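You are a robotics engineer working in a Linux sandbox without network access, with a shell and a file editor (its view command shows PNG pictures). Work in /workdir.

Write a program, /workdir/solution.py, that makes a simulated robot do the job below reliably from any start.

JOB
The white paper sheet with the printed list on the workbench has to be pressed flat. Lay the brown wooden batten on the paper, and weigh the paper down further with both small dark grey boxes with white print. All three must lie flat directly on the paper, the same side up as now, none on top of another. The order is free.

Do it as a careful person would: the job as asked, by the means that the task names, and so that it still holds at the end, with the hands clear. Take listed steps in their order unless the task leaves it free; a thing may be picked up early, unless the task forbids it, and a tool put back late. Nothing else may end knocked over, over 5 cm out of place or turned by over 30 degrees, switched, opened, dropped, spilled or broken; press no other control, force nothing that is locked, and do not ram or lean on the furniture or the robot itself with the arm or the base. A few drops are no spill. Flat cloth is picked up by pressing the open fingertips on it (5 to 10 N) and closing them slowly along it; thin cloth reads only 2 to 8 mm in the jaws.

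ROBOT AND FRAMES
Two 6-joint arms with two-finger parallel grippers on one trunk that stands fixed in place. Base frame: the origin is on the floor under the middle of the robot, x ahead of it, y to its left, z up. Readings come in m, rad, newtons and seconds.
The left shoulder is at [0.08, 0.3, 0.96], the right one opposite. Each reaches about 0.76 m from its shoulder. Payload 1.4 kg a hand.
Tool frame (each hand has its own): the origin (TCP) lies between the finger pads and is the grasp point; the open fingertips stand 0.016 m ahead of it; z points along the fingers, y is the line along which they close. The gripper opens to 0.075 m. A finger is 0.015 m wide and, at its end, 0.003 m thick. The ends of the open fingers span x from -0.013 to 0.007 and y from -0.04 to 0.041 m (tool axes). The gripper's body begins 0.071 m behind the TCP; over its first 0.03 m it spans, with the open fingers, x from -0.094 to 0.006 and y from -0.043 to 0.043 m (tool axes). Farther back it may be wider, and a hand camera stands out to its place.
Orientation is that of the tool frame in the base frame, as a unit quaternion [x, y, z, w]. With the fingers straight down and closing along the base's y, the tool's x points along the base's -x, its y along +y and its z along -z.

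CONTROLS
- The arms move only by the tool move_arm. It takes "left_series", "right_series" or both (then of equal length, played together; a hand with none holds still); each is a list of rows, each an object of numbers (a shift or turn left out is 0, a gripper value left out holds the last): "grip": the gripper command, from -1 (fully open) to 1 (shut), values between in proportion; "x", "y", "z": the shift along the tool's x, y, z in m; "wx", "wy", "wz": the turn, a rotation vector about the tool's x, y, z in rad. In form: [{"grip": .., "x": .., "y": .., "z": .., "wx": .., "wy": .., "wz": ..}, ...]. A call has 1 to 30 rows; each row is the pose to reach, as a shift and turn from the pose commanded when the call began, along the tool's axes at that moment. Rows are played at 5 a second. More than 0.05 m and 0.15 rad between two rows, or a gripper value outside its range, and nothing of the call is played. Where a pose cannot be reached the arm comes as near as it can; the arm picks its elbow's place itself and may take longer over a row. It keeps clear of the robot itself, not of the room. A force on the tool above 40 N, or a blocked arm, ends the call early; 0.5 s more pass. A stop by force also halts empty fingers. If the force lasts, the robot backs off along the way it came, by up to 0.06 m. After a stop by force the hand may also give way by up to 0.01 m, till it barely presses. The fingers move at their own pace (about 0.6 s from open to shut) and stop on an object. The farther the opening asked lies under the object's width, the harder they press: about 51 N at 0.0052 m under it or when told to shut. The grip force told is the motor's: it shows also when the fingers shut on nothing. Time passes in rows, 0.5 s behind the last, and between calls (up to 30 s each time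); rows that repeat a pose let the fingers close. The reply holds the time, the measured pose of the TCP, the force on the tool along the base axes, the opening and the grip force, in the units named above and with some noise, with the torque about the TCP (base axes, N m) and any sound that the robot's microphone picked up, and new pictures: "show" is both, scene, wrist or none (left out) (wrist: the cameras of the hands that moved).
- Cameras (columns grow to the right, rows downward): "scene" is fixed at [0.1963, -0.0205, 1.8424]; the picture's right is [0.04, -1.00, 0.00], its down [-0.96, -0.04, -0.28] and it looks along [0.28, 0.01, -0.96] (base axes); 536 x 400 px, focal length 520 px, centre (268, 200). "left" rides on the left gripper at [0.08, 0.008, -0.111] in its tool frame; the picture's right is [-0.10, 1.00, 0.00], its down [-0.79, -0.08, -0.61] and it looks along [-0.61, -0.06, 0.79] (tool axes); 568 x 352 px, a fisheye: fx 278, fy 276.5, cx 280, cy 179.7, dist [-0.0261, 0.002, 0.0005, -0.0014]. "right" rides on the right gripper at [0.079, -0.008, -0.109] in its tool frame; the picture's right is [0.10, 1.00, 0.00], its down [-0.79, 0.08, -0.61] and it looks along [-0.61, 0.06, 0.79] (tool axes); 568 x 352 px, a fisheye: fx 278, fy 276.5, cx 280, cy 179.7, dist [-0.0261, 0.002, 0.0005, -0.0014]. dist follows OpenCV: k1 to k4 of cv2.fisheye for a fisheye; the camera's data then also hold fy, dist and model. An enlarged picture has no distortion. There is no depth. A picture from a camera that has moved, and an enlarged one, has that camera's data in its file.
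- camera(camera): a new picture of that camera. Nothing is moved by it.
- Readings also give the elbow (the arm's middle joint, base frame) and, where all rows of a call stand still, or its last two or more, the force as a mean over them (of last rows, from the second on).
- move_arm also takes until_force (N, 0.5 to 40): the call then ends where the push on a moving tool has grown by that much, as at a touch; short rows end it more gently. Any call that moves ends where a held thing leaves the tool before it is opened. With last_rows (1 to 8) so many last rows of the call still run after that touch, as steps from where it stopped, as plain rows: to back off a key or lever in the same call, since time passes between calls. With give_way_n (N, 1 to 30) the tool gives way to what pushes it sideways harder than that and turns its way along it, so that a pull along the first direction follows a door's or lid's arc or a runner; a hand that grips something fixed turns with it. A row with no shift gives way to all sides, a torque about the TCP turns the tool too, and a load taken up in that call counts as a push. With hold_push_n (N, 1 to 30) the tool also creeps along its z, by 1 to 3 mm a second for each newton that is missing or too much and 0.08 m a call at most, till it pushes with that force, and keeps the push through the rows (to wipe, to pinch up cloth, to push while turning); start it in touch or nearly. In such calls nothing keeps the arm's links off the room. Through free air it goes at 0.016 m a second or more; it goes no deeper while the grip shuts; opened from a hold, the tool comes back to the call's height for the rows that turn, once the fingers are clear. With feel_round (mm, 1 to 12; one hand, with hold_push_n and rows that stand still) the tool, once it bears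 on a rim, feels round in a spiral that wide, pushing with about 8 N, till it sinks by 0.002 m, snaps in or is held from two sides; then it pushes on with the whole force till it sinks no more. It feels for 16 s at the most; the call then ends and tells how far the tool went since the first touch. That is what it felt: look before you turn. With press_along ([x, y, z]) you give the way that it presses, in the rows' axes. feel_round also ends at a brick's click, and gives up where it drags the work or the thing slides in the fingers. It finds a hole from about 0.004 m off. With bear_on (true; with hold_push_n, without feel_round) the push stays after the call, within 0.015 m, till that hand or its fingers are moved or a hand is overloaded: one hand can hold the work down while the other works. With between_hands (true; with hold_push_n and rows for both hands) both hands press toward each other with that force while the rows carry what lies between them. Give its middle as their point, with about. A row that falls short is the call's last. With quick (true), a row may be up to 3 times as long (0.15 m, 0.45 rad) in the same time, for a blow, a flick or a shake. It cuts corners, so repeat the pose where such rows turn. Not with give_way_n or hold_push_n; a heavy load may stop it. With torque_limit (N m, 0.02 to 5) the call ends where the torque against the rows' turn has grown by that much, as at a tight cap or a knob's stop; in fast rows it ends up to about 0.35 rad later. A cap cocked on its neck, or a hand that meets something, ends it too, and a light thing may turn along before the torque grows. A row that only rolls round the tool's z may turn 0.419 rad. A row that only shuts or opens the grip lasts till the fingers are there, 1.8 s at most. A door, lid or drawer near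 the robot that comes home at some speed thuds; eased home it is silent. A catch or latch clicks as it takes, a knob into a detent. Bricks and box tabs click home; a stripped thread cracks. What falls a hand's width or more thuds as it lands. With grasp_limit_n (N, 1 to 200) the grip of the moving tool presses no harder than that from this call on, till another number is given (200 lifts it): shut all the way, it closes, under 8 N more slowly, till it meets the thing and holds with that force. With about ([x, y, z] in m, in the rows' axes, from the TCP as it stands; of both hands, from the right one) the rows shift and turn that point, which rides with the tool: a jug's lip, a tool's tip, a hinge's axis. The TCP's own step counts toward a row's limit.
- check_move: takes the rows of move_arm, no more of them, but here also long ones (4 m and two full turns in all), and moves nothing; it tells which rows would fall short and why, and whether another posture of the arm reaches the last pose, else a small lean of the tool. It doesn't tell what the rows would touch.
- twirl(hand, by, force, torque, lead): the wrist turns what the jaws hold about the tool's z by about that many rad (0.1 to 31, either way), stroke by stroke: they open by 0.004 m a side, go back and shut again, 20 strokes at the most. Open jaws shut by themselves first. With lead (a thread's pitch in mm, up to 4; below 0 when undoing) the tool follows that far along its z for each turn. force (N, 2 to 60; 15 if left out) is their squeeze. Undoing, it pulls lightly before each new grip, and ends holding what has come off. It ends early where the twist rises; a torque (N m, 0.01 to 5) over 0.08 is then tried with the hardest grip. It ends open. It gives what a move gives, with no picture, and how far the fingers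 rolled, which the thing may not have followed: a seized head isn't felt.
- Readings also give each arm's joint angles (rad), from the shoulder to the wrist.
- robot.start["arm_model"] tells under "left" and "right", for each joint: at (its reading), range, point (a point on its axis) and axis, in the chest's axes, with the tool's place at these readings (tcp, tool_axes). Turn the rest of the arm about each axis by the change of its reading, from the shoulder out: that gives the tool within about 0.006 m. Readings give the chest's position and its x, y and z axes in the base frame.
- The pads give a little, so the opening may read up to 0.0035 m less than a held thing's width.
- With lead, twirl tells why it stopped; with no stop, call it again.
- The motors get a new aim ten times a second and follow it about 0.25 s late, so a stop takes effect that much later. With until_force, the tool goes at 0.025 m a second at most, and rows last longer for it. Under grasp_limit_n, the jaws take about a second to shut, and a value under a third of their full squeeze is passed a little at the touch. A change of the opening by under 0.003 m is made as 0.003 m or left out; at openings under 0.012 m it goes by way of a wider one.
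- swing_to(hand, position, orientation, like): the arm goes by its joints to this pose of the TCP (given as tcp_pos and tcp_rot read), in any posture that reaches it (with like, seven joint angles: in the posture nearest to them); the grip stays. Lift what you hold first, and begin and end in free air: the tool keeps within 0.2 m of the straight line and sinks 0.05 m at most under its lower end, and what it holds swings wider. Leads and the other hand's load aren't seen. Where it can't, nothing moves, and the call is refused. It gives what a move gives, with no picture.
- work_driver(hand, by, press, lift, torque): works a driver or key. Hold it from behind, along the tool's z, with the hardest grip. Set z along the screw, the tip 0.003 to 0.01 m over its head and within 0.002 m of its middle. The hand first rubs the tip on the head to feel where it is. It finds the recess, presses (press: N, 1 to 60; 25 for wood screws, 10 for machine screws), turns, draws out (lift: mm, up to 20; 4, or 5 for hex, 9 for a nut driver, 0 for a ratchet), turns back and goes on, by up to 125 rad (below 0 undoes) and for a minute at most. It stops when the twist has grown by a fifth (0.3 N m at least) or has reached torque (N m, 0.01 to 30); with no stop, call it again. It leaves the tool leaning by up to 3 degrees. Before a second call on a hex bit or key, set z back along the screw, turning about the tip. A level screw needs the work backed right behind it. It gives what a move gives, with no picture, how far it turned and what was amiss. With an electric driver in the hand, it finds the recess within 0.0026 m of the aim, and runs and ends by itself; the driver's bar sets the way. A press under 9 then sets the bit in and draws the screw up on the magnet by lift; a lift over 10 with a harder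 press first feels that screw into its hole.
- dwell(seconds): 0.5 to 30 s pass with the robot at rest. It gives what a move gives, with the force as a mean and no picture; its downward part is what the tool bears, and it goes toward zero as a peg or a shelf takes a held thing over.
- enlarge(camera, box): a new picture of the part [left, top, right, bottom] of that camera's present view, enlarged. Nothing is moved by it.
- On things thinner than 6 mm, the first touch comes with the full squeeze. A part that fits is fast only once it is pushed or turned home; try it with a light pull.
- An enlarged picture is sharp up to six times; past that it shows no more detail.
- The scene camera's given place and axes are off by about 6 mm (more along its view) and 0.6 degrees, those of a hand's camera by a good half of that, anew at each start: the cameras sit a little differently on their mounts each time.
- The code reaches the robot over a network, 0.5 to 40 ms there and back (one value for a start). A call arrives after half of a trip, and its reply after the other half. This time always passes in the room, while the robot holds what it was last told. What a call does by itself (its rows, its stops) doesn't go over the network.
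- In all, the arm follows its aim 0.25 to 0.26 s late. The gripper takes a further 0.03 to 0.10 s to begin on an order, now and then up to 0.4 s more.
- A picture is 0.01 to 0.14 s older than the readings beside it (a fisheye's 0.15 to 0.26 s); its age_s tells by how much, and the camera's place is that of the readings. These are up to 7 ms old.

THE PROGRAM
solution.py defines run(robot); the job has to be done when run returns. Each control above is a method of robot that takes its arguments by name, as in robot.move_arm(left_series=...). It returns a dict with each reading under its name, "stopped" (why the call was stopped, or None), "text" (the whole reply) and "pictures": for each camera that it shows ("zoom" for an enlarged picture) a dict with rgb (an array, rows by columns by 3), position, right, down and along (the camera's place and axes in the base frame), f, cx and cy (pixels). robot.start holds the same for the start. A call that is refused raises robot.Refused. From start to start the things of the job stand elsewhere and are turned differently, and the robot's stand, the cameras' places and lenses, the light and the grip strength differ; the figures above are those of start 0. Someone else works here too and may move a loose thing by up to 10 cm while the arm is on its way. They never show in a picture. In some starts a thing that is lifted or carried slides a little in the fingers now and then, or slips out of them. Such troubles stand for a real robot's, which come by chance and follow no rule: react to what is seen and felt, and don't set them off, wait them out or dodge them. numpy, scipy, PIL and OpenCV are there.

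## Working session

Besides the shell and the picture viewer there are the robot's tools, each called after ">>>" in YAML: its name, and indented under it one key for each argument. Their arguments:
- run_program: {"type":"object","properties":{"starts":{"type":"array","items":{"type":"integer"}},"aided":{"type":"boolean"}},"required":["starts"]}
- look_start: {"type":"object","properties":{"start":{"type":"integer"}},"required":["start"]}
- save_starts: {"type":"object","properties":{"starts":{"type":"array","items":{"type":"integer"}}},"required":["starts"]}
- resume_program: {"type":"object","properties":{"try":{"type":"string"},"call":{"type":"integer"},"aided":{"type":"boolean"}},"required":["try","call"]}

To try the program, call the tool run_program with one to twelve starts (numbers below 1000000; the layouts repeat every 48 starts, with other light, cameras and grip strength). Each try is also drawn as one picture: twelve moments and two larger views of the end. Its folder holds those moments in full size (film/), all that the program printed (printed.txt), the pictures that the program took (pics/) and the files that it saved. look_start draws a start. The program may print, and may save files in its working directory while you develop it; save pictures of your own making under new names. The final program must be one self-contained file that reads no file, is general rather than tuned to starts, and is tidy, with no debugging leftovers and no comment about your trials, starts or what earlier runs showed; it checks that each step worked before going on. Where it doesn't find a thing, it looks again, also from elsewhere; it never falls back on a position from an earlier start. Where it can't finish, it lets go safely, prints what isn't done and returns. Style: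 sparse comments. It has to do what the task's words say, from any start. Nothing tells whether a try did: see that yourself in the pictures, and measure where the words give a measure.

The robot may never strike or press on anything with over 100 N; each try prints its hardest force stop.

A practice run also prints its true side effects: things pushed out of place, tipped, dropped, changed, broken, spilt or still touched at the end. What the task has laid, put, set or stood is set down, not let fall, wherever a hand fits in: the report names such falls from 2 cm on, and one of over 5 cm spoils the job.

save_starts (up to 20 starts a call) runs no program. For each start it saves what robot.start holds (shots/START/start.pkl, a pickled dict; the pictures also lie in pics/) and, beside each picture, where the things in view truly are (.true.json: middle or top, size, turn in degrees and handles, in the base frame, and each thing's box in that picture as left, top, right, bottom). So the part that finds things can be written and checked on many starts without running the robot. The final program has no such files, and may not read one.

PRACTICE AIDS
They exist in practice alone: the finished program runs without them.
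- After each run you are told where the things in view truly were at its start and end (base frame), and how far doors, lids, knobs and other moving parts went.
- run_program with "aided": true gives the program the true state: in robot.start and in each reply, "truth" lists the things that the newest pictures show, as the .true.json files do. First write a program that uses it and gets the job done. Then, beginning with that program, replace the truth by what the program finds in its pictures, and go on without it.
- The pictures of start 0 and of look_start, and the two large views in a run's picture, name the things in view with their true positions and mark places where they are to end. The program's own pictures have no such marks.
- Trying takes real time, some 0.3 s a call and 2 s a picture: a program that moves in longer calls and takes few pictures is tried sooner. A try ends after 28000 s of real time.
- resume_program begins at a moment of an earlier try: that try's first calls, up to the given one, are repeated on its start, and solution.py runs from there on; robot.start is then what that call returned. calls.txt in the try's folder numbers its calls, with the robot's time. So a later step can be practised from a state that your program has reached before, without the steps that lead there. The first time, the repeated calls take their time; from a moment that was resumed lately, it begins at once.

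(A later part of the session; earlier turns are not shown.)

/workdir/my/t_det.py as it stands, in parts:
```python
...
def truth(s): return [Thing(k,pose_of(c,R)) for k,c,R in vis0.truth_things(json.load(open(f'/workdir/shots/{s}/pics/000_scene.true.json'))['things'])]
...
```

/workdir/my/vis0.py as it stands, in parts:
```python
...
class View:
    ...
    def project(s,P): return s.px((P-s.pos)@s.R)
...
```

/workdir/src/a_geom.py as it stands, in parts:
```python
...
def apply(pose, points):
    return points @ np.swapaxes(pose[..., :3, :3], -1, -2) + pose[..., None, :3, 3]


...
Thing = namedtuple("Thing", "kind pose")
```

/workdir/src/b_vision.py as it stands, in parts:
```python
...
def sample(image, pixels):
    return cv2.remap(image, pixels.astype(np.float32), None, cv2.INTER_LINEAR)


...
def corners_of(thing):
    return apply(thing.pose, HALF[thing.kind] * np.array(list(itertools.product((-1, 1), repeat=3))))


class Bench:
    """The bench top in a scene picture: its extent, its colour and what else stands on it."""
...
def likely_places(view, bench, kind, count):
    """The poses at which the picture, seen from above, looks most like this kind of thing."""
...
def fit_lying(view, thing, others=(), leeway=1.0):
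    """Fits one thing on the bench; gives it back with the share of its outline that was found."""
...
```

View /workdir/my/t.png

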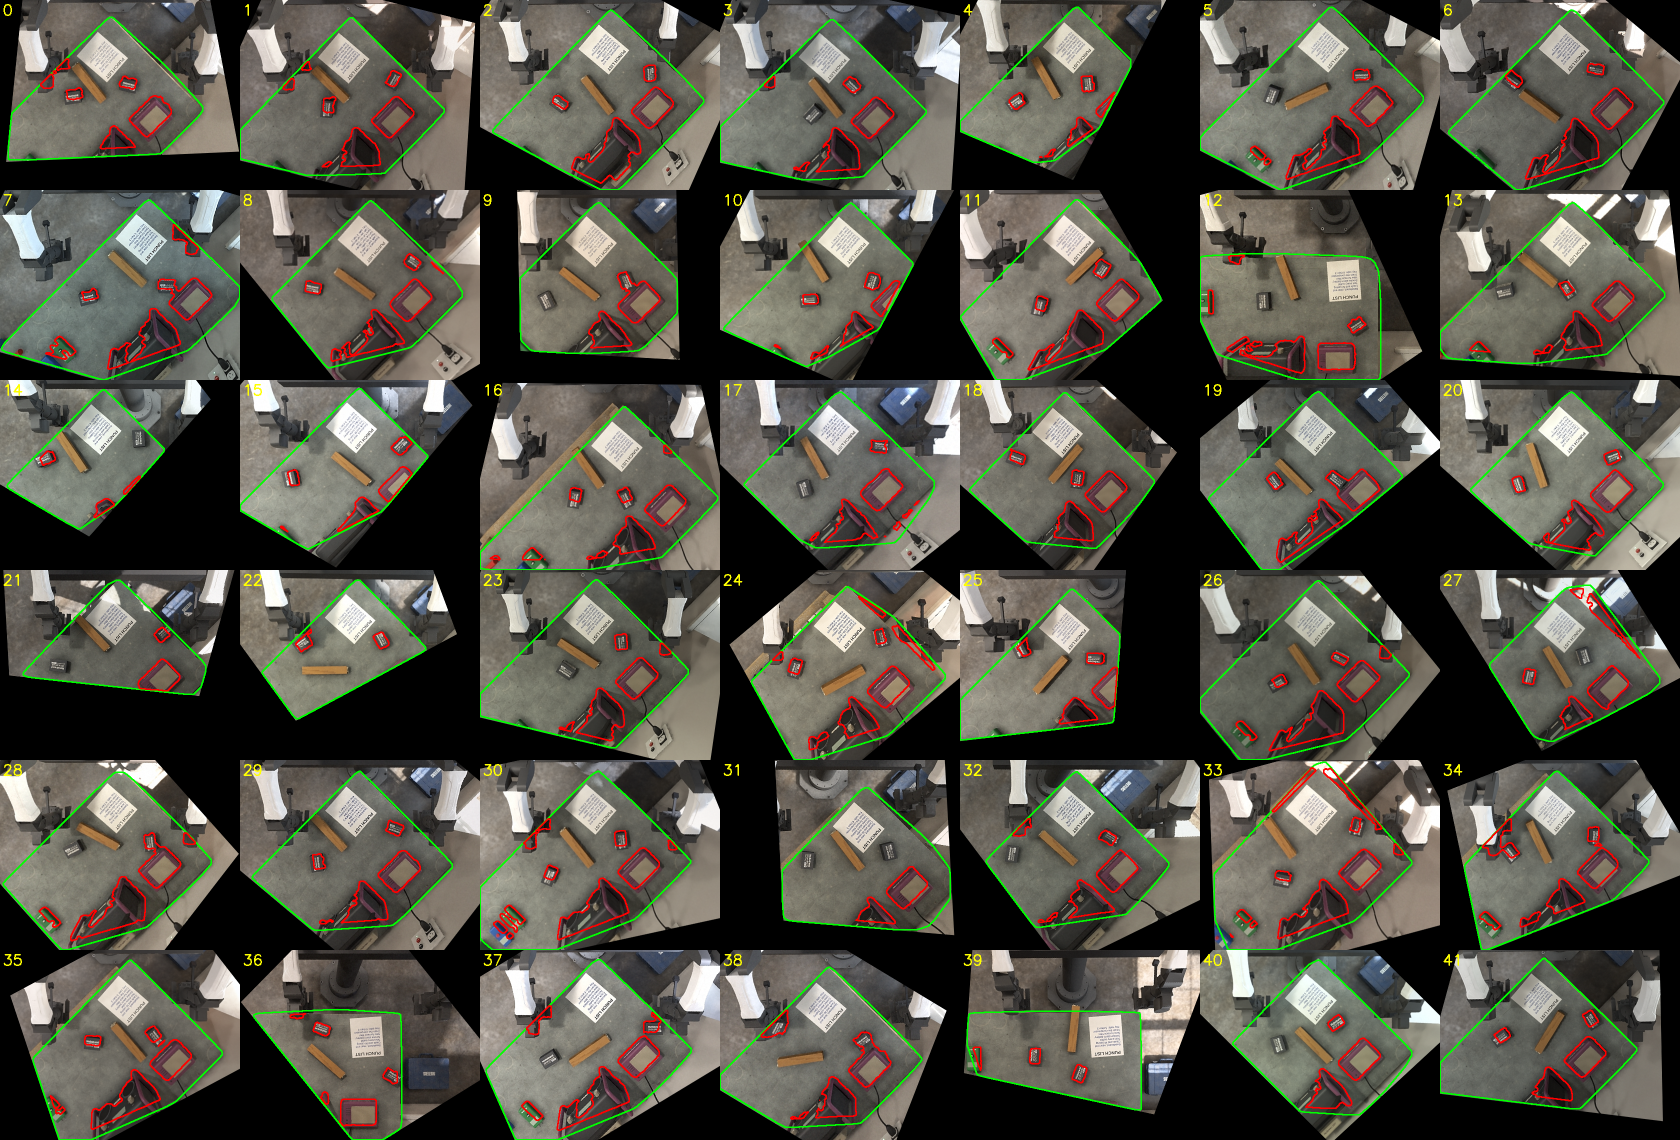

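```bash
cd /workdir; ls; ls src my runs; cat src/a_geom.py; cat src/b_vision.py
```

```text
my
pics
runs
shots
solution.py
src
start0
my:
__pycache__
base0.py
base1.py
fing.py
kin0.py
m0.png
m1.png
m2.png
m3.png
mont.py
reach.py
side.py
stats.py
stiff.py
t.png
t_det.py
t_v.py
tile.py
vis0.py

runs:
004_start0
005_start0
005_start2
006_start0
007_start0
008_start0

src:
a_geom.py
b_vision.py
"""Weigh the paper down with the batten and both boxes.

The scene camera finds the things, the hand cameras correct the arms' readings,
and a small planner picks arm, grasp and place. What no level grasp reaches is
first drawn nearer with the fingertips or handed on by way of the bench.
"""
import itertools
from collections import namedtuple

import cv2
import numpy as np
from scipy.spatial.transform import Rotation

BENCH_Z = 0.88
HALF = {"paper": np.array([0.100, 0.080, 0.0005]),
        "batten": np.array([0.110, 0.019, 0.015]),
        "box": np.array([0.040, 0.029, 0.017])}
UP = np.array([0.0, 0.0, 1.0])


# ---------------------------------------------------------------- poses

def pose_of(position=(0, 0, 0), rotation=np.eye(3)):
    position, rotation = np.asarray(position, float), np.asarray(rotation)
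    pose = np.zeros(np.broadcast_shapes(position.shape[:-1], rotation.shape[:-2]) + (4, 4))
    pose[..., :3, :3], pose[..., :3, 3], pose[..., 3, 3] = rotation, position, 1
    return pose


def about(axis, angle):
    """Pose of a turn about the x, y or z axis (0, 1, 2)."""
    angle = np.asarray(angle, float)
    pose = pose_of(np.zeros(angle.shape + (3,)))
    i, j = (axis + 1) % 3, (axis + 2) % 3
    pose[..., i, i] = pose[..., j, j] = np.cos(angle)
    pose[..., j, i], pose[..., i, j] = np.sin(angle), -np.sin(angle)
    return pose


def apply(pose, points):
    return points @ np.swapaxes(pose[..., :3, :3], -1, -2) + pose[..., None, :3, 3]


def inverse(pose):
    return np.linalg.inv(pose)


def shifted(pose, shift):
    return pose_of(shift) @ pose


def nudged(pose, step):
    """The pose shifted by step[:3] and turned about its own origin by step[3:], in the outer axes."""
    return pose_of(pose[:3, 3] + step[:3], Rotation.from_rotvec(step[3:]).as_matrix() @ pose[:3, :3])


def step_between(start, end):
    turn = Rotation.from_matrix(end[:3, :3] @ start[:3, :3].T).as_rotvec()
    return np.r_[end[:3, 3] - start[:3, 3], turn]


def lying(kind, x, y, yaw):
    return pose_of(np.stack(np.broadcast_arrays(x, y, BENCH_Z + HALF[kind][2]), -1)) @ about(2, yaw)


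def slid(pose, step):
    return nudged(pose, np.array([step[0], step[1], 0, 0, 0, step[2]]))


def yaw_of(pose):
    return np.arctan2(pose[..., 1, 0], pose[..., 0, 0])


def distance_to(kind, pose, points):
    """Signed distance of points from a thing's surface."""
    beyond = np.abs(apply(inverse(pose), points)) - HALF[kind]
    return np.linalg.norm(np.maximum(beyond, 0), axis=-1) + np.minimum(beyond.max(-1), 0)


Thing = namedtuple("Thing", "kind pose")


# ---------------------------------------------------------------- pictures

# Colour mixes that are higher on a thing than around it.
CONTRAST = {"paper": (0.33, 0.33, 0.33), "batten": (1.0, 0.0, -1.0),
            "box": (-0.33, -0.33, -0.33), "fingers": (-0.33, -0.33, -0.33)}
# The open finger's outline as the hand camera sees it: along the inner edge to the tip, then back outside.
FINGER_OUTLINE = np.array([[-0.0167, 0.0375, 0.0178], [-0.0084, 0.0375, 0.0239], [-0.0005, 0.0382, 0.0210],
                           [0.0010, 0.0400, 0.0160], [0.0010, 0.0425, 0.0020], [0.0010, 0.0440, -0.0050]])
CELL = 0.0025
MAP_ORIGIN = np.array([0.15, -0.60])
MAP_SHAPE = (380, 480)


class View:
    def __init__(self, picture, pose=None):
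        self.rgb = picture["rgb"].astype(np.float32)
        self.focal = np.array([picture["f"], picture.get("fy", picture["f"])])
        self.centre = np.array([picture["cx"], picture["cy"]]) - 0.5
        self.dist = picture.get("dist")
        axes = np.column_stack([picture["right"], picture["down"], picture["along"]])
        self.pose = pose_of(picture["position"], Rotation.from_matrix(axes).as_matrix()) if pose is None else pose
        self.usable = np.zeros(self.rgb.shape[:2], np.uint8)
        self.usable[3:-3, 3:-3] = 1
        if self.dist is not None:
            rows, columns = np.indices(self.usable.shape)
            self.usable[np.hypot(columns - self.centre[0], rows - self.centre[1]) > self.focal[0]] = 0

    def pixels(self, points):
        """Where points given in the camera's frame show."""
        if self.dist is None:
            return points[..., :2] / points[..., 2:] * self.focal + self.centre
        radius = np.hypot(points[..., 0], points[..., 1]) + 1e-12
        angle = np.minimum(np.arctan2(radius, points[..., 2]), 1.4)
        bent = angle * np.polyval([*self.dist[::-1], 1], angle ** 2)
        return points[..., :2] * (bent / radius)[..., None] * self.focal + self.centre

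    def project(self, points):
        return self.pixels(apply(inverse(self.pose), points))

    def ignore(self, points, border=6):
        """Leaves out the hull of these points (camera frame)."""
        hull = cv2.convexHull(np.rint(self.pixels(points)).astype(np.int32))
        cv2.fillConvexPoly(self.usable, hull, 0)
        cv2.polylines(self.usable, [hull], True, 0, 2 * border)

    def from_above(self, height):
        """The picture laid on the bench's map at this height over the bench, and where it has content."""
        cells = np.moveaxis(np.indices(MAP_SHAPE), 0, -1) * CELL + MAP_ORIGIN
        pixels = self.project(np.dstack([cells, np.full(MAP_SHAPE, BENCH_Z + height)]))
        return sample(self.rgb, pixels), sample(self.usable, pixels) > 0


def sample(image, pixels):
    return cv2.remap(image, pixels.astype(np.float32), None, cv2.INTER_LINEAR)


def blurred(image, sigma):
    return cv2.GaussianBlur(image, (0, 0), sigma)


def outline(kind, eye):
    """Points on a shape's silhouette seen from eye, with tangents that have the shape on their right."""
    if kind == "fingers":
        corners = [FINGER_OUTLINE[::-1], FINGER_OUTLINE * (1, -1, 1)]
        edges = [edge for line in corners for edge in zip(line, line[1:])]
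        spacing, trim = 0.001, 0.0005
    else:
        half, edges = HALF[kind], []
        for along in range(2 if kind == "paper" else 3):
            i, j = (along + 1) % 3, (along + 2) % 3
            for si, sj in itertools.product((-1, 1), repeat=2):
                if (si * eye[i] > half[i]) != (sj * eye[j] > half[j]):
                    middle = si * half[i] * np.eye(3)[i] + sj * half[j] * np.eye(3)[j]
                    reach = half[along] * np.eye(3)[along]
                    reach *= np.sign(np.cross(middle - eye, reach) @ middle) or 1
                    edges.append((middle - reach, middle + reach))
        spacing, trim = 0.003, 0.003
    points, tangents = [np.zeros((0, 3))], [np.zeros((0, 3))]
    for start, end in edges:
        length = np.linalg.norm(end - start)
        places = np.linspace(trim, length - trim, int(length / spacing))
        points.append(start + np.outer(places / length, end - start))
        tangents.append(np.tile((end - start) * spacing / length, (len(places), 1)))
    return np.vstack(points), np.vstack(tangents)


def hidden_by(kind, pose, points):
    """Which points a thing hides; all in the camera's frame."""
    eye = inverse(pose)[:3, 3]
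    rays = points @ pose[:3, :3] + 1e-12
    first, second = (-HALF[kind] - 0.002 - eye) / rays, (HALF[kind] + 0.002 - eye) / rays
    enter, leave = np.minimum(first, second).max(1), np.maximum(first, second).min(1)
    return (enter < leave) & (enter < 1) & (leave > 0)


Fit = namedtuple("Fit", "x cov matched seen")


class EdgeFit:
    """Lays shapes on a picture's edges. poses(x) gives the shapes in the camera's frame; x ~ N(0, cov)."""

    def __init__(self, view, kinds, poses, cov):
        self.view, self.kinds, self.poses, self.cov = view, kinds, poses, cov
        self.prior = np.linalg.inv(cov)
        self.rgb = blurred(view.rgb, 0.7)

    def edge_points(self, x):
        poses, found = self.poses(x), []
        for index, (kind, pose) in enumerate(zip(self.kinds, poses)):
            points, tangents = outline(kind, inverse(pose)[:3, 3])
            shown = np.ones(len(points), bool)
            for other, other_kind in enumerate(self.kinds):
                if other != index and other_kind in ("box", "batten"):
                    shown &= ~hidden_by(other_kind, poses[other], apply(pose, points))
            found.append((points[shown], tangents[shown], np.full(shown.sum(), index)))
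        points, tangents, self.owner = map(np.concatenate, zip(*found))

        def pixels(poses, points):
            return self.view.pixels(apply(poses[self.owner], points[:, None])[:, 0])

        self.at = pixels(poses, points)
        along = pixels(poses, points + tangents) - self.at
        length = np.linalg.norm(along, axis=1) + 1e-9
        self.outward = along[:, ::-1] * (-1, 1) / length[:, None]
        self.weight = np.minimum(length / 3, 1)
        self.mix = np.array([CONTRAST[kind] for kind in self.kinds])[self.owner]
        self.motion = np.stack([(pixels(self.poses(x + dx), points) - self.at) / 1e-5
                                for dx in np.eye(len(x)) * 1e-5], -1)

    def contrast(self, rgb, at, reach):
        inner, outer = sample(rgb, at - self.outward * reach), sample(rgb, at + self.outward * reach)
        step = ((inner - outer) * self.mix).sum(-1) / ((inner + outer).mean(-1) / 2 + 10)
        return step * sample(self.view.usable, at)

    def search(self, x, blur, spread):
        self.edge_points(x)
        steps = np.random.default_rng(0).multivariate_normal(0 * x, self.cov * spread ** 2, 3000)
        steps[0] = 0
        at = self.at + np.einsum("pik,nk->npi", self.motion, steps)
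        score = np.tanh(self.contrast(blurred(self.rgb, 0.6 * blur), at, blur) / 0.4) @ self.weight
        tried = x + steps
        return tried[np.argmax(score - 0.5 * ((tried @ self.prior) * tried).sum(1))]

    def refine(self, x, radius):
        self.edge_points(x)
        offsets = np.arange(-radius, radius + 0.1, 0.5)
        steps = self.contrast(self.rgb, self.at + offsets[:, None, None] * self.outward, 1.0)
        peak = (steps * np.exp(-0.5 * (offsets[:, None] / radius) ** 2)).argmax(0)
        inner = peak.clip(1, len(offsets) - 2)
        before, top, after = (steps[inner + k, np.arange(len(peak))] for k in (-1, 0, 1))
        miss = offsets[inner] + 0.25 * np.clip((before - after) / (before - 2 * top + after - 1e-9), -2, 2)
        seen = self.weight * sample(self.view.usable, self.at[None])[0]
        good = seen * ((peak == inner) & (top > 0.08))
        slope = np.einsum("pi,pik->pk", self.outward, self.motion)
        dx = 0 * x
        for _ in range(6):
            weight = good / (1 + ((miss - slope @ dx) / max(0.8, radius / 3)) ** 2) ** 2 / 4
            information = slope.T @ (slope * weight[:, None]) + self.prior
            dx = np.linalg.solve(information, slope.T @ (weight * miss) - self.prior @ x)
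        matched = good * (np.abs(miss - slope @ dx) < 1.5)
        return Fit(x + dx, np.linalg.inv(information),
                   *(np.bincount(self.owner, part, len(self.kinds)) for part in (matched, seen)))

    def run(self, blurs=(3,)):
        x = np.zeros(len(self.cov))
        for level, blur in enumerate(blurs):
            x = self.search(x, blur, 0.4 ** level)
        for radius in (8, 6, 4, 3, 3):
            fit = self.refine(x, radius)
            x = fit.x
        return fit


def spread(*sigmas):
    return np.diag(np.square(np.concatenate([np.atleast_1d(sigma) for sigma in sigmas])))


def cells_of(points):
    return ((points[..., :2] - MAP_ORIGIN) / CELL)[..., ::-1]


def fill_hull(mask, cells, value=1):
    cv2.fillConvexPoly(mask, cv2.convexHull(np.rint(cells).astype(np.int32)), value)


def disc(radius):
    return cv2.getStructuringElement(cv2.MORPH_ELLIPSE, (2 * radius + 1,) * 2)


def corners_of(thing):
    return apply(thing.pose, HALF[thing.kind] * np.array(list(itertools.product((-1, 1), repeat=3))))


class Bench:
    """The bench top in a scene picture: its extent, its colour and what else stands on it."""
    CLUTTER_HEIGHT = 0.05

    def __init__(self, view):
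        self.view = view
        rgb, shown = view.from_above(0)
        log = blurred(np.log(rgb + 10), 2)
        green, warm = log @ (-0.5, 1, -0.5), log @ (1, 0, -1)
        low, high = np.percentile(green[shown], (15, 90))
        level = np.uint8(np.clip((green - low) / (high - low), 0, 1) * 255)
        bare = shown & (level > cv2.threshold(level[shown], 0, 1, cv2.THRESH_OTSU)[0])
        bare &= (np.abs(warm - np.median(warm[bare])) < 0.15) & (green < high + 0.1)
        self.bare = cv2.morphologyEx(np.uint8(bare), cv2.MORPH_OPEN, disc(3))
        self.colour = np.median(log[self.bare > 0], axis=0)
        _, labels, stats, _ = cv2.connectedComponentsWithStats(self.bare)
        self.top = np.zeros(MAP_SHAPE, np.uint8)
        fill_hull(self.top, cv2.findNonZero(np.uint8(labels == 1 + stats[1:, cv2.CC_STAT_AREA].argmax())))

    def map_clutter(self, things):
        eye, clutter = self.view.pose[:3, 3], np.zeros(MAP_SHAPE, np.uint8)
        unknown = self.top & (1 - self.bare)
        for thing in things:
            corners = corners_of(thing)
            cells = cells_of(eye + (corners - eye) * (BENCH_Z - eye[2]) / (corners[:, 2:] - eye[2]))
            shadow = np.zeros(MAP_SHAPE, np.uint8)
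            fill_hull(shadow, cells)
            unknown[cv2.dilate(shadow, disc(2)) > 0] = 0
            fill_hull(self.top, np.vstack([cv2.findNonZero(self.top)[:, 0], cells_of(corners.mean(0, keepdims=True))]))
        unknown = cv2.morphologyEx(unknown, cv2.MORPH_OPEN, disc(3))
        for contour in cv2.findContours(unknown, cv2.RETR_EXTERNAL, cv2.CHAIN_APPROX_SIMPLE)[0]:
            if cv2.contourArea(contour) * CELL ** 2 > 0.002:
                cv2.drawContours(clutter, [contour], 0, 1, -1)
        shrink = 1 - self.CLUTTER_HEIGHT / (eye[2] - BENCH_Z)
        raised = cv2.warpAffine(clutter, cv2.getRotationMatrix2D(tuple(cells_of(eye)), 0, shrink), MAP_SHAPE[::-1])
        self.to_clutter = cv2.distanceTransform(1 - (clutter & raised), cv2.DIST_L2, 5) * CELL
        self.to_edge = cv2.distanceTransform(self.top, cv2.DIST_L2, 5) * CELL

    @staticmethod
    def look_up(distances, points):
        cells = np.rint(cells_of(points)).astype(int)
        return distances[cells[..., 1].clip(0, MAP_SHAPE[0] - 1), cells[..., 0].clip(0, MAP_SHAPE[1] - 1)]

    def inside(self, points):
        return self.look_up(self.to_edge, points)

    def clear_of_clutter(self, points):
        above = points[..., 2] - BENCH_Z - self.CLUTTER_HEIGHT
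        return np.hypot(self.look_up(self.to_clutter, points), np.maximum(above, 0))


def likely_places(view, bench, kind, count):
    """The poses at which the picture, seen from above, looks most like this kind of thing."""
    rgb, shown = view.from_above(2 * HALF[kind][2])
    log = np.float32(np.log(rgb + 10) - bench.colour)
    light = log.mean(2)
    if kind == "paper":
        like = np.clip(light / 0.4, 0, 1) - np.clip(log[..., 0] - log[..., 2] - 0.3, 0, 1)
    elif kind == "batten":
        like = np.clip(np.minimum(log[..., 0] - log[..., 1], log[..., 1] - log[..., 2]) / 0.25, 0, 1)
    else:
        body = cv2.morphologyEx(light, cv2.MORPH_OPEN, disc(6))
        like = np.clip(-body / 0.35, 0, 1)
        printed = blurred(np.clip(light - body - 0.2, 0, 1) * like * shown, 5)
    like = np.where(shown, like, 0).astype(np.float32)
    half = HALF[kind][:2] / CELL
    span = int(np.hypot(*half)) + 12
    cells = np.moveaxis(np.mgrid[-span:span + 1, -span:span + 1], 0, -1)
    yaws, scores = np.radians(np.arange(0, 180, 6)), []
    for yaw in yaws:
        beyond = (np.abs(cells @ about(2, yaw)[:2, :2]) - half).max(-1)
        inside, around = (beyond < 0) & (beyond > -10), (beyond > 1) & (beyond < 8)
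        scores.append(cv2.filter2D(like, -1, inside / inside.sum() - around / around.sum()))
    best = np.max(scores, axis=0) * cv2.dilate(bench.top, disc(30))
    if kind == "box":
        best *= np.clip(printed / 0.15, 0, 1)
    places = []
    for _ in range(count):
        i, j = np.unravel_index(best.argmax(), best.shape)
        if best[i, j] < 0.15:
            break
        places.append(lying(kind, *(MAP_ORIGIN + CELL * np.array([i, j])), yaws[np.argmax([s[i, j] for s in scores])]))
        DBG.append(best[i, j])
        cv2.circle(best, (int(j), int(i)), 18, 0, -1)
    return places


DBG=[]
def fit_lying(view, thing, others=(), leeway=1.0):
    """Fits one thing on the bench; gives it back with the share of its outline that was found."""
    to_camera = inverse(view.pose)

    def poses(x):
        return to_camera @ np.array([slid(thing.pose, x), *(other.pose for other in others)])

    turn = 0.006 / HALF[thing.kind][0]
    fit = EdgeFit(view, [thing.kind, *(other.kind for other in others)], poses,
                  spread(0.005, 0.005, turn) * leeway ** 2).run((2,))
    return Thing(thing.kind, slid(thing.pose, fit.x)), fit.matched[0] / (fit.seen[0] + 5)
```

```bash
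cd /workdir/my; cat kin0.py base1.py t_det.py
```

```text
import numpy as np, json, pickle
from scipy.spatial.transform import Rotation as Rot
def fk_model(m,q):
    R=np.array(m['tool_axes']).T; p=np.array(m['tcp'])
    for i in range(6,-1,-1):
        a=np.array(m['axis'][i])
        if not a.any(): continue
        r=Rot.from_rotvec(a/np.linalg.norm(a)*(q[i]-m['at'][i])).as_matrix(); c=np.array(m['point'][i])
        p=c+r@(p-c); R=r@R
    return p+[0,0,.96],R
L1,L2,OFF,L3,L4,TX=.264,.2523,.2402,.074,.1666,.0435
LO=np.array([-2.583,-1.5359,.035,-1.5359,.035,-2.0595]);HI=np.array([3.019,2.0595,3.054,1.5359,3.1067,2.0595])
def ik(side,p,R):
    s=1 if side=='left' else -1
    z=R[...,:,2];x=R[...,:,0]
    W=p-L4*z-TX*x-np.array([.06,.3*s,.96])
    yaw=np.arctan2(W[...,1],W[...,0]); r=np.hypot(W[...,0],W[...,1])-.02
    e=np.stack([np.cos(yaw),np.sin(yaw),0*yaw],-1); n=np.stack([-np.sin(yaw),np.cos(yaw),0*yaw],-1)
    lat=np.arcsin(np.clip((z*n).sum(-1),-1,1)); pit=np.arctan2((z*e).sum(-1),z[...,2])%(2*np.pi)
    a=r-L3*np.sin(pit); b=W[...,2]-L3*np.cos(pit); D=np.hypot(a,b)
    c=(D*D-L1*L1-L2*L2)/(2*L1*L2); bend=np.arccos(np.clip(c,-1,1))
    q2=np.arctan2(a,b)-np.arctan2(L2*np.sin(bend),L1+L2*np.cos(bend)); q4=bend+OFF; q5=pit-q2-q4
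    x0=e*np.cos(pit)[...,None]; x0[...,2]=-np.sin(pit)
    y0=np.cross(z,x0); roll=np.arctan2((x*y0).sum(-1),(x*x0).sum(-1))
    q=np.stack([-s*yaw,q2,q4,q5,np.pi/2+s*lat,-s*roll],-1)
    return q,L1+L2-D
if __name__=='__main__':
    d=pickle.load(open('/workdir/shots/0/start.pkl','rb'))
    rng=np.random.default_rng(0)
    for side in('left','right'):
        for k in range(3):
            q=np.array([0,.7,0,1.2,.6,1.57,0])+rng.uniform(-.6,.6,7); q[2]=0
            p,R=fk_model(d['arm_model'][side],q)
            print(np.round(ik(side,p,R)[0]-np.delete(q,2),4))
import numpy as np, pickle, sys
sys.path.insert(0,'/workdir/my')
from kin0 import *
np.set_printoptions(suppress=True,linewidth=200)
LOG=[]
def toolR(yaw,t,roll=0):
    h=np.array([np.cos(yaw),np.sin(yaw),0]); up=np.array([0,0,1.])
    z=h*np.sin(t)-up*np.cos(t); x=-h*np.cos(t)-up*np.sin(t)
    return np.stack([x,np.cross(z,x),z],-1)@Rot.from_rotvec([0,0,roll]).as_matrix()
def fk(side,q):
    s=1 if side=='left' else -1
    Ry=lambda a:Rot.from_rotvec([0,a,0]).as_matrix(); Rz=lambda a:Rot.from_rotvec([0,0,a]).as_matrix(); Rx=lambda a:Rot.from_rotvec([a,0,0]).as_matrix()
    B=Rz(-s*q[0]); ez=np.array([0,0,1.]); pit=q[1]+q[2]+q[3]
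    W=np.array([.06,.3*s,.96])+B@([.02,0,0]+L1*Ry(q[1])@ez+L2*Ry(q[1]+q[2]-OFF)@ez+L3*Ry(pit)@ez)
    R=B@Ry(pit)@Rx(-s*(q[4]-np.pi/2))@Rz(-s*q[5])
    return W+R@[TX,0,L4],R
def reach(side,p,R,m=.005,jm=.03):
    q,mm=ik(side,np.asarray(p),R); return mm>m and (q>LO+jm).all() and (q<HI-jm).all()
class Arm:
    def __init__(s,robot,side): s.r=robot; s.side=side; s.last=robot.start; s.cp,s.cR=s.pose()
    def pose(s): return np.array(s.last[s.side+'_tcp_pos']),Rot.from_quat(s.last[s.side+'_tcp_rot']).as_matrix()
    def q(s): return np.delete(s.last[s.side+'_joint angles'],2)
    def swing(s,p,R):
        s.last=s.r.swing_to(hand=s.side,position=list(map(float,p)),orientation=Rot.from_matrix(R).as_quat().tolist()); s.cp,s.cR=np.array(p),R; s.show('swing')
    def show(s,tag):
        p1,R1=s.pose(); r=s.last; qc=ik(s.side,s.cp,s.cR)[0]
        print(file=open('dbg.txt','a'),*(tag,'t',r['time_s'],'err',np.round((p1-s.cp)*1000,1),'dq',np.round(np.degrees(s.q()-qc),1),'F',r[s.side+'_contact_force'],r[s.side+'_grip_width'],r['stopped']))
    def play(s,poses,tag='',grip=None,**k):
        rows=[dict(zip(('x','y','z','wx','wy','wz'),map(float,np.r_[s.cR.T@(p-s.cp),Rot.from_matrix(s.cR.T@R).as_rotvec()]))) for p,R in poses]
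        if grip is not None:
            for r in rows: r['grip']=grip
        s.last=s.r.move_arm(**{s.side+'_series':rows},**k); s.cp,s.cR=poses[-1]; LOG.append((tag,s.side,dict(s.last,cmd=(s.cp,s.cR)))); s.show(tag)
        if s.last['stopped'] or 'out of reach' in s.last['text']: say('  SHORT',[l for l in s.last['text'].split('\n') if 'reach' in l or 'stopped' in l]); s.cp,s.cR=s.pose()
        return s.last
    def joint(s,p,R,tag='',**k):
        q0=ik(s.side,s.cp,s.cR)[0]; q1=ik(s.side,p,R)[0]; n=int(min(27,max(2,np.abs(q1-q0).max()/.07,np.linalg.norm(p-s.cp)/.025)))
        return s.play([fk(s.side,q0+(q1-q0)*(i+1)/n) for i in range(n)]+[(p,R)]*2,tag,**k)
    def line(s,p,R=None,tag='',step=.01,hold=1,**k):
        R=s.cR if R is None else R; w=Rot.from_matrix(s.cR.T@R).as_rotvec(); n=int(min(28,max(1,np.ceil(np.linalg.norm(p-s.cp)/step),np.ceil(np.linalg.norm(w)/.08))))
        return s.play([(s.cp+(p-s.cp)*(i+1)/n,s.cR@Rot.from_rotvec(w*(i+1)/n).as_matrix()) for i in range(n)]+[(p,R)]*hold,tag,**k)
def dump(): pickle.dump(LOG,open('log.pkl','wb'))
import vis0
def say(*a): print(*a,file=open('dbg.txt','a'))
def tr(r): return vis0.truth_things(r['truth'])
def brief(r): return [(t['name'][-3:],t['centre'],t.get('yaw'),t.get('tilt')) for t in r['truth'] if t['name'][-3:] in('box','ten')]
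def locate(a,things):
    a.line(a.cp,tag='look',show='wrist'); r=a.last
    v=vis0.View(r['pictures'][a.side]); x,n,m,sd=vis0.localise(v,things,a.pose()[0]); say('  loc',np.round(x[:3]*1000,1),np.round(np.degrees(x[3:]),1),n,m,np.round(sd[:3]*1000,1)); return x
def corr(x,p,R): return p-x[:3],vis0.rv(-x[3:])@R
import pickle,json,sys,time
exec(open('/workdir/src/a_geom.py').read()+open('/workdir/src/b_vision.py').read())
import vis0
np.set_printoptions(suppress=True,linewidth=200,precision=2)
def truth(s): return [Thing(k,pose_of(c,R)) for k,c,R in vis0.truth_things(json.load(open(f'/workdir/shots/{s}/pics/000_scene.true.json'))['things'])]
if __name__=='__main__':
  good={k:[] for k in HALF};bad={k:[] for k in HALF};t0=time.time();ims=[];miss=[]
  for s in map(int,sys.argv[1:]):
    v=View(pickle.load(open(f'/workdir/shots/{s}/start.pkl','rb'))['pictures']['scene']); T=truth(s); B=Bench(v); found=[]
    for kind,n,want in(('batten',1,1),('box',4,2),('paper',1,1)):
        hit=0; DBG.clear()
        for rank,p in enumerate(likely_places(v,B,kind,n)):
            th,sh=fit_lying(v,Thing(kind,p))
            d=[(np.linalg.norm((t.pose-th.pose)[:2,3]),abs((np.degrees(yaw_of(t.pose)-yaw_of(th.pose))+90)%180-90)) for t in T if t.kind==kind]; d=min(d)
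            if d[0]<.035 and d[1]<5: good[kind].append((sh,DBG[rank],s,rank,d[0]*1000,d[1])); hit+=1; found.append(th)
            else: bad[kind].append((sh,DBG[rank],s,rank,d[0]*1000))
        if hit!=want: miss.append((s,kind,hit))
    B.map_clutter(found); im=np.uint8(v.from_above(0)[0][...,::-1]).copy()
    for m,c in((B.top,(0,255,0)),(np.uint8(B.to_clutter==0),(0,0,255))): cv2.drawContours(im,cv2.findContours(m,cv2.RETR_LIST,1)[0],-1,c,2)
    cv2.putText(im,str(s),(5,30),0,1,(0,255,255),2); ims.append(cv2.resize(im,None,fx=.5,fy=.5,interpolation=3))
  print(miss)
  for k in HALF:
    g=np.array(sorted(good[k])); print(k,'good low',g[:5,:3].ravel(),'minscore',g[:,1].min(),'max rank',g[:,3].max(),'err',g[:,4].mean(),g[:,4].max(),g[:,5].max()); print('   bad high',np.array(sorted(bad[k])[-5:]).ravel())
  print(time.time()-t0); ims=ims[:42]
  while len(ims)%7: ims.append(ims[0]*0)
  cv2.imwrite('t.png',np.vstack([np.hstack(ims[i:i+7]) for i in range(0,len(ims),7)]))
```

```bash
cd /workdir/my; cat > t_box.py <<'E'
from t_det import *
ims=[]
for s in map(int,sys.argv[1:]):
    v=View(pickle.load(open(f'/workdir/shots/{s}/start.pkl','rb'))['pictures']['scene']); T=truth(s); B=Bench(v)
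    for p in likely_places(v,B,'box',2):
        th,sh=fit_lying(v,Thing('box',p))
        c=np.rint(v.project(p[None,:3,3])[0]).astype(int)
        im=cv2.getRectSubPix(np.uint8(v.rgb[...,::-1]),(70,70),tuple(map(float,c))); im=cv2.resize(im,None,fx=3,fy=3,interpolation=2)
        for t,col in((Thing('box',p),(255,0,0)),(th,(0,255,0)),*((t,(0,0,255)) for t in T if t.kind=='box')):
            px=(v.project(corners_of(t))-c+35)*3
            cv2.polylines(im,[cv2.convexHull(np.int32(px))],True,col,1)
        cv2.putText(im,f'{s} {sh:.2f}',(5,15),0,.5,(0,255,255),1); ims.append(im)
while len(ims)%6: ims.append(ims[0]*0)
cv2.imwrite('t.png',np.vstack([np.hstack(ims[i:i+6]) for i in range(0,len(ims),6)]))
E
python3 t_box.py $(seq 0 11); cat /workdir/shots/0/pics/000_scene.true.json; cat vis0.py | head -60
```

```text
{"time_s": 0.0, "things": [{"name": "rough batten", "centre": [0.559, -0.149, 0.895], "size": [0.22, 0.038, 0.03], "yaw": -141.0, "tilt": 0, "foot_top_z": [0.88, 0.91], "box": [302, 113, 390, 215]}, {"name": "punch list", "centre": [0.437, -0.086, 0.881], "corners": [[0.442, 0.042, 0.88], [0.311, -0.109, 0.88], [0.432, -0.214, 0.88], [0.563, -0.063, 0.88]], "top_z": 0.882, "own_corners": [[0.311, -0.109, 0.88], [0.432, -0.214, 0.88], [0.563, -0.063, 0.88], [0.442, 0.042, 0.88]], "lies_open": 1.0, "box": [243, 162, 377, 292]}, {"name": "one-inch brad box", "centre": [0.626, -0.228, 0.897], "size": [0.08, 0.058, 0.034], "yaw": 98.0, "tilt": 0, "foot_top_z": [0.88, 0.914], "box": [361, 113, 409, 151]}, {"name": "one-inch brad box", "centre": [0.569, 0.043, 0.897], "size": [0.08, 0.058, 0.034], "yaw": 76.0, "tilt": 0, "foot_top_z": [0.88, 0.914], "box": [221, 132, 269, 175]}, {"name": "battery charger", "centre": [0.735, 0.156, 0.904], "size": [0.17, 0.124, 0.048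], "yaw": -45.0, "tilt": 0, "foot_top_z": [0.88, 0.928], "box": [143, 27, 245, 122]}]}import numpy as np, cv2, pickle
from scipy.spatial.transform import Rotation as Rot
from scipy.ndimage import map_coordinates
def rv(w): return Rot.from_rotvec(w).as_matrix()
class View:
    def __init__(s,pic):
        s.pic=pic; s.rgb=pic['rgb']; s.pos=np.array(pic['position'],float)
        u,_,vt=np.linalg.svd(np.stack([pic['right'],pic['down'],pic['along']],1)); s.R=u@vt
        s.f=np.array([pic['f'],pic.get('fy',pic['f'])]); s.c=np.array([pic['cx'],pic['cy']])-.5; s.k=pic.get('dist')
        L=np.log(cv2.GaussianBlur(s.rgb.astype(np.float32),(0,0),.8)+8)
        s.maps={'paper':L.mean(2),'box':-L.mean(2),'batten':L[...,0]-L[...,2]}
    def px(s,c):
        if s.k is None: return c[...,:2]/c[...,2:]*s.f+s.c
        r=np.hypot(c[...,0],c[...,1])+1e-12; t=np.arctan2(r,c[...,2]); t=np.minimum(t,1.4); u=t*t
        d=t*(1+u*(s.k[0]+u*(s.k[1]+u*(s.k[2]+u*s.k[3]))))
        return c[...,:2]*(d/r)[...,None]*s.f+s.c
    def project(s,P): return s.px((P-s.pos)@s.R)
SIZE={'paper':(.2,.16,.001),'batten':(.22,.038,.03),'box':(.08,.058,.034)}
def truth_things(tr):
    o=[]
    for t in tr:
        if t['name']=='punch list':
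            c=np.array(t['own_corners']); e=c[2]-c[1]+c[3]-c[0]; o.append(('paper',np.r_[c.mean(0)[:2],.8805],rv([0,0,np.arctan2(e[1],e[0])])))
        elif t['name'] in('rough batten','one-inch brad box'): o.append((t['name'].split()[-1],np.array(t['centre']),rv([0,0,np.radians(t['yaw'])])))
    return o
def outline(th,eye,step=.004):
    kind,c,R=th; h=np.array(SIZE[kind])/2; e=(eye-c)@R; P=[];T=[]
    for a in range(3):
        if h[a]<.002: continue
        b,d=(a+1)%3,(a+2)%3
        for sb in(-1,1):
            for sd in(-1,1):
                if (sb*e[b]>h[b])==(sd*e[d]>h[d]): continue
                L=h[a]-.003; n=int(2*L/step)+1
                p=np.zeros((n,3)); p[:,a]=np.linspace(-L,L,n); p[:,b]=sb*h[b]; p[:,d]=sd*h[d]
                t=np.eye(3)[a]; t=t*np.sign(np.cross(p[0]-e,t)@p[0])
                P.append(p); T.append(np.tile(t,(n,1)))
    return np.vstack(P)@R.T+c,np.vstack(T)@R.T
def hidden(P,eye,th,grow=.002):
    kind,c,R=th; h=np.array(SIZE[kind])/2+grow; e=(eye-c)@R; d=(P-eye)@R+1e-12
    a,b=(-h-e)/d,(h-e)/d; t0=np.minimum(a,b).max(1); t1=np.maximum(a,b).min(1)
    return (t0<t1)&(t0<1)&(t1>0)
def grip_mask(shape):
    m=np.zeros(shape,np.uint8)
    cv2.fillPoly(m,[np.array([(218,132),(228,150),(226,245),(330,245),(335,140),(352,135),(460,260),(460,352),(105,352),(105,255)])],1)
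    yy,xx=np.mgrid[:shape[0],:shape[1]]; m[np.hypot(xx-284,yy-176)>278]=1
    m[:3]=m[-3:]=1
    return m
def localise(v,things,pivot,sig=(.012,.06),draw=None):
    mask=grip_mask(v.rgb.shape[:2]); pos0,R0=v.pos.copy(),v.R.copy(); x=np.zeros(6)
    def cam(x): r=rv(x[3:]); return pivot+x[:3]+r@(pos0-pivot),r@R0
    def setup(x):
        v.pos,v.R=cam(x); P=[];T=[];K=[]
        for i,th in enumerate(things):
            p,t=outline(th,v.pos); ok=np.ones(len(p),bool)
            for j,o in enumerate(things):
                if j!=i and o[0]!='paper': ok&=~hidden(p,v.pos,o)
            P.append(p[ok]);T.append(t[ok]);K+=[th[0]]*ok.sum()
        P,T,K=np.vstack(P),np.vstack(T),np.array(K); u=v.project(P); t=v.project(P+1e-4*T)-u; ln=np.linalg.norm(t,axis=1); t/=ln[:,None]
        n=np.stack([t[:,1],-t[:,0]],1)*-1
```

View /workdir/my/t.png

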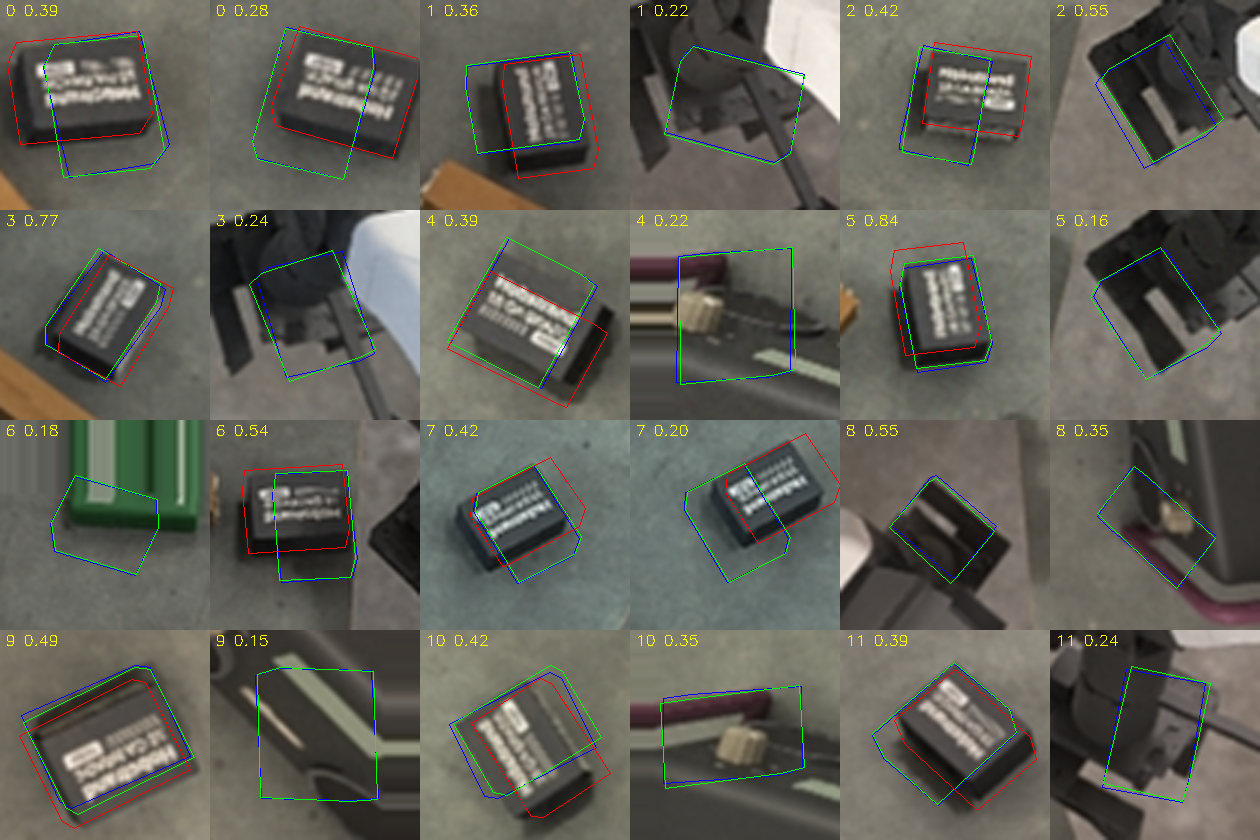

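```bash
cd /workdir/my; cat > t_box2.py <<'E'
from t_det import *
ims=[]
for s in range(60):
    v=View(pickle.load(open(f'/workdir/shots/{s}/start.pkl','rb'))['pictures']['scene']); T=truth(s)
    for t in [t for t in T if t.kind=='box'][:1]:
        g=np.moveaxis(np.mgrid[-60:61,-70:71],0,-1)[...,::-1]*[.001,-.001]
        im=sample(v.rgb,v.project(apply(t.pose,np.dstack([g,np.full(g.shape[:2],.017)]).reshape(-1,3))).reshape(121,141,2))
        im=np.uint8(im[...,::-1]).copy(); cv2.putText(im,f'{s}',(5,15),0,.5,(0,255,255),1); ims.append(im)
while len(ims)%10: ims.append(ims[0]*0)
cv2.imwrite('t.png',np.vstack([np.hstack(ims[i:i+10]) for i in range(0,len(ims),10)]))
E
python3 t_box2.py
```

```text
(no output)
```

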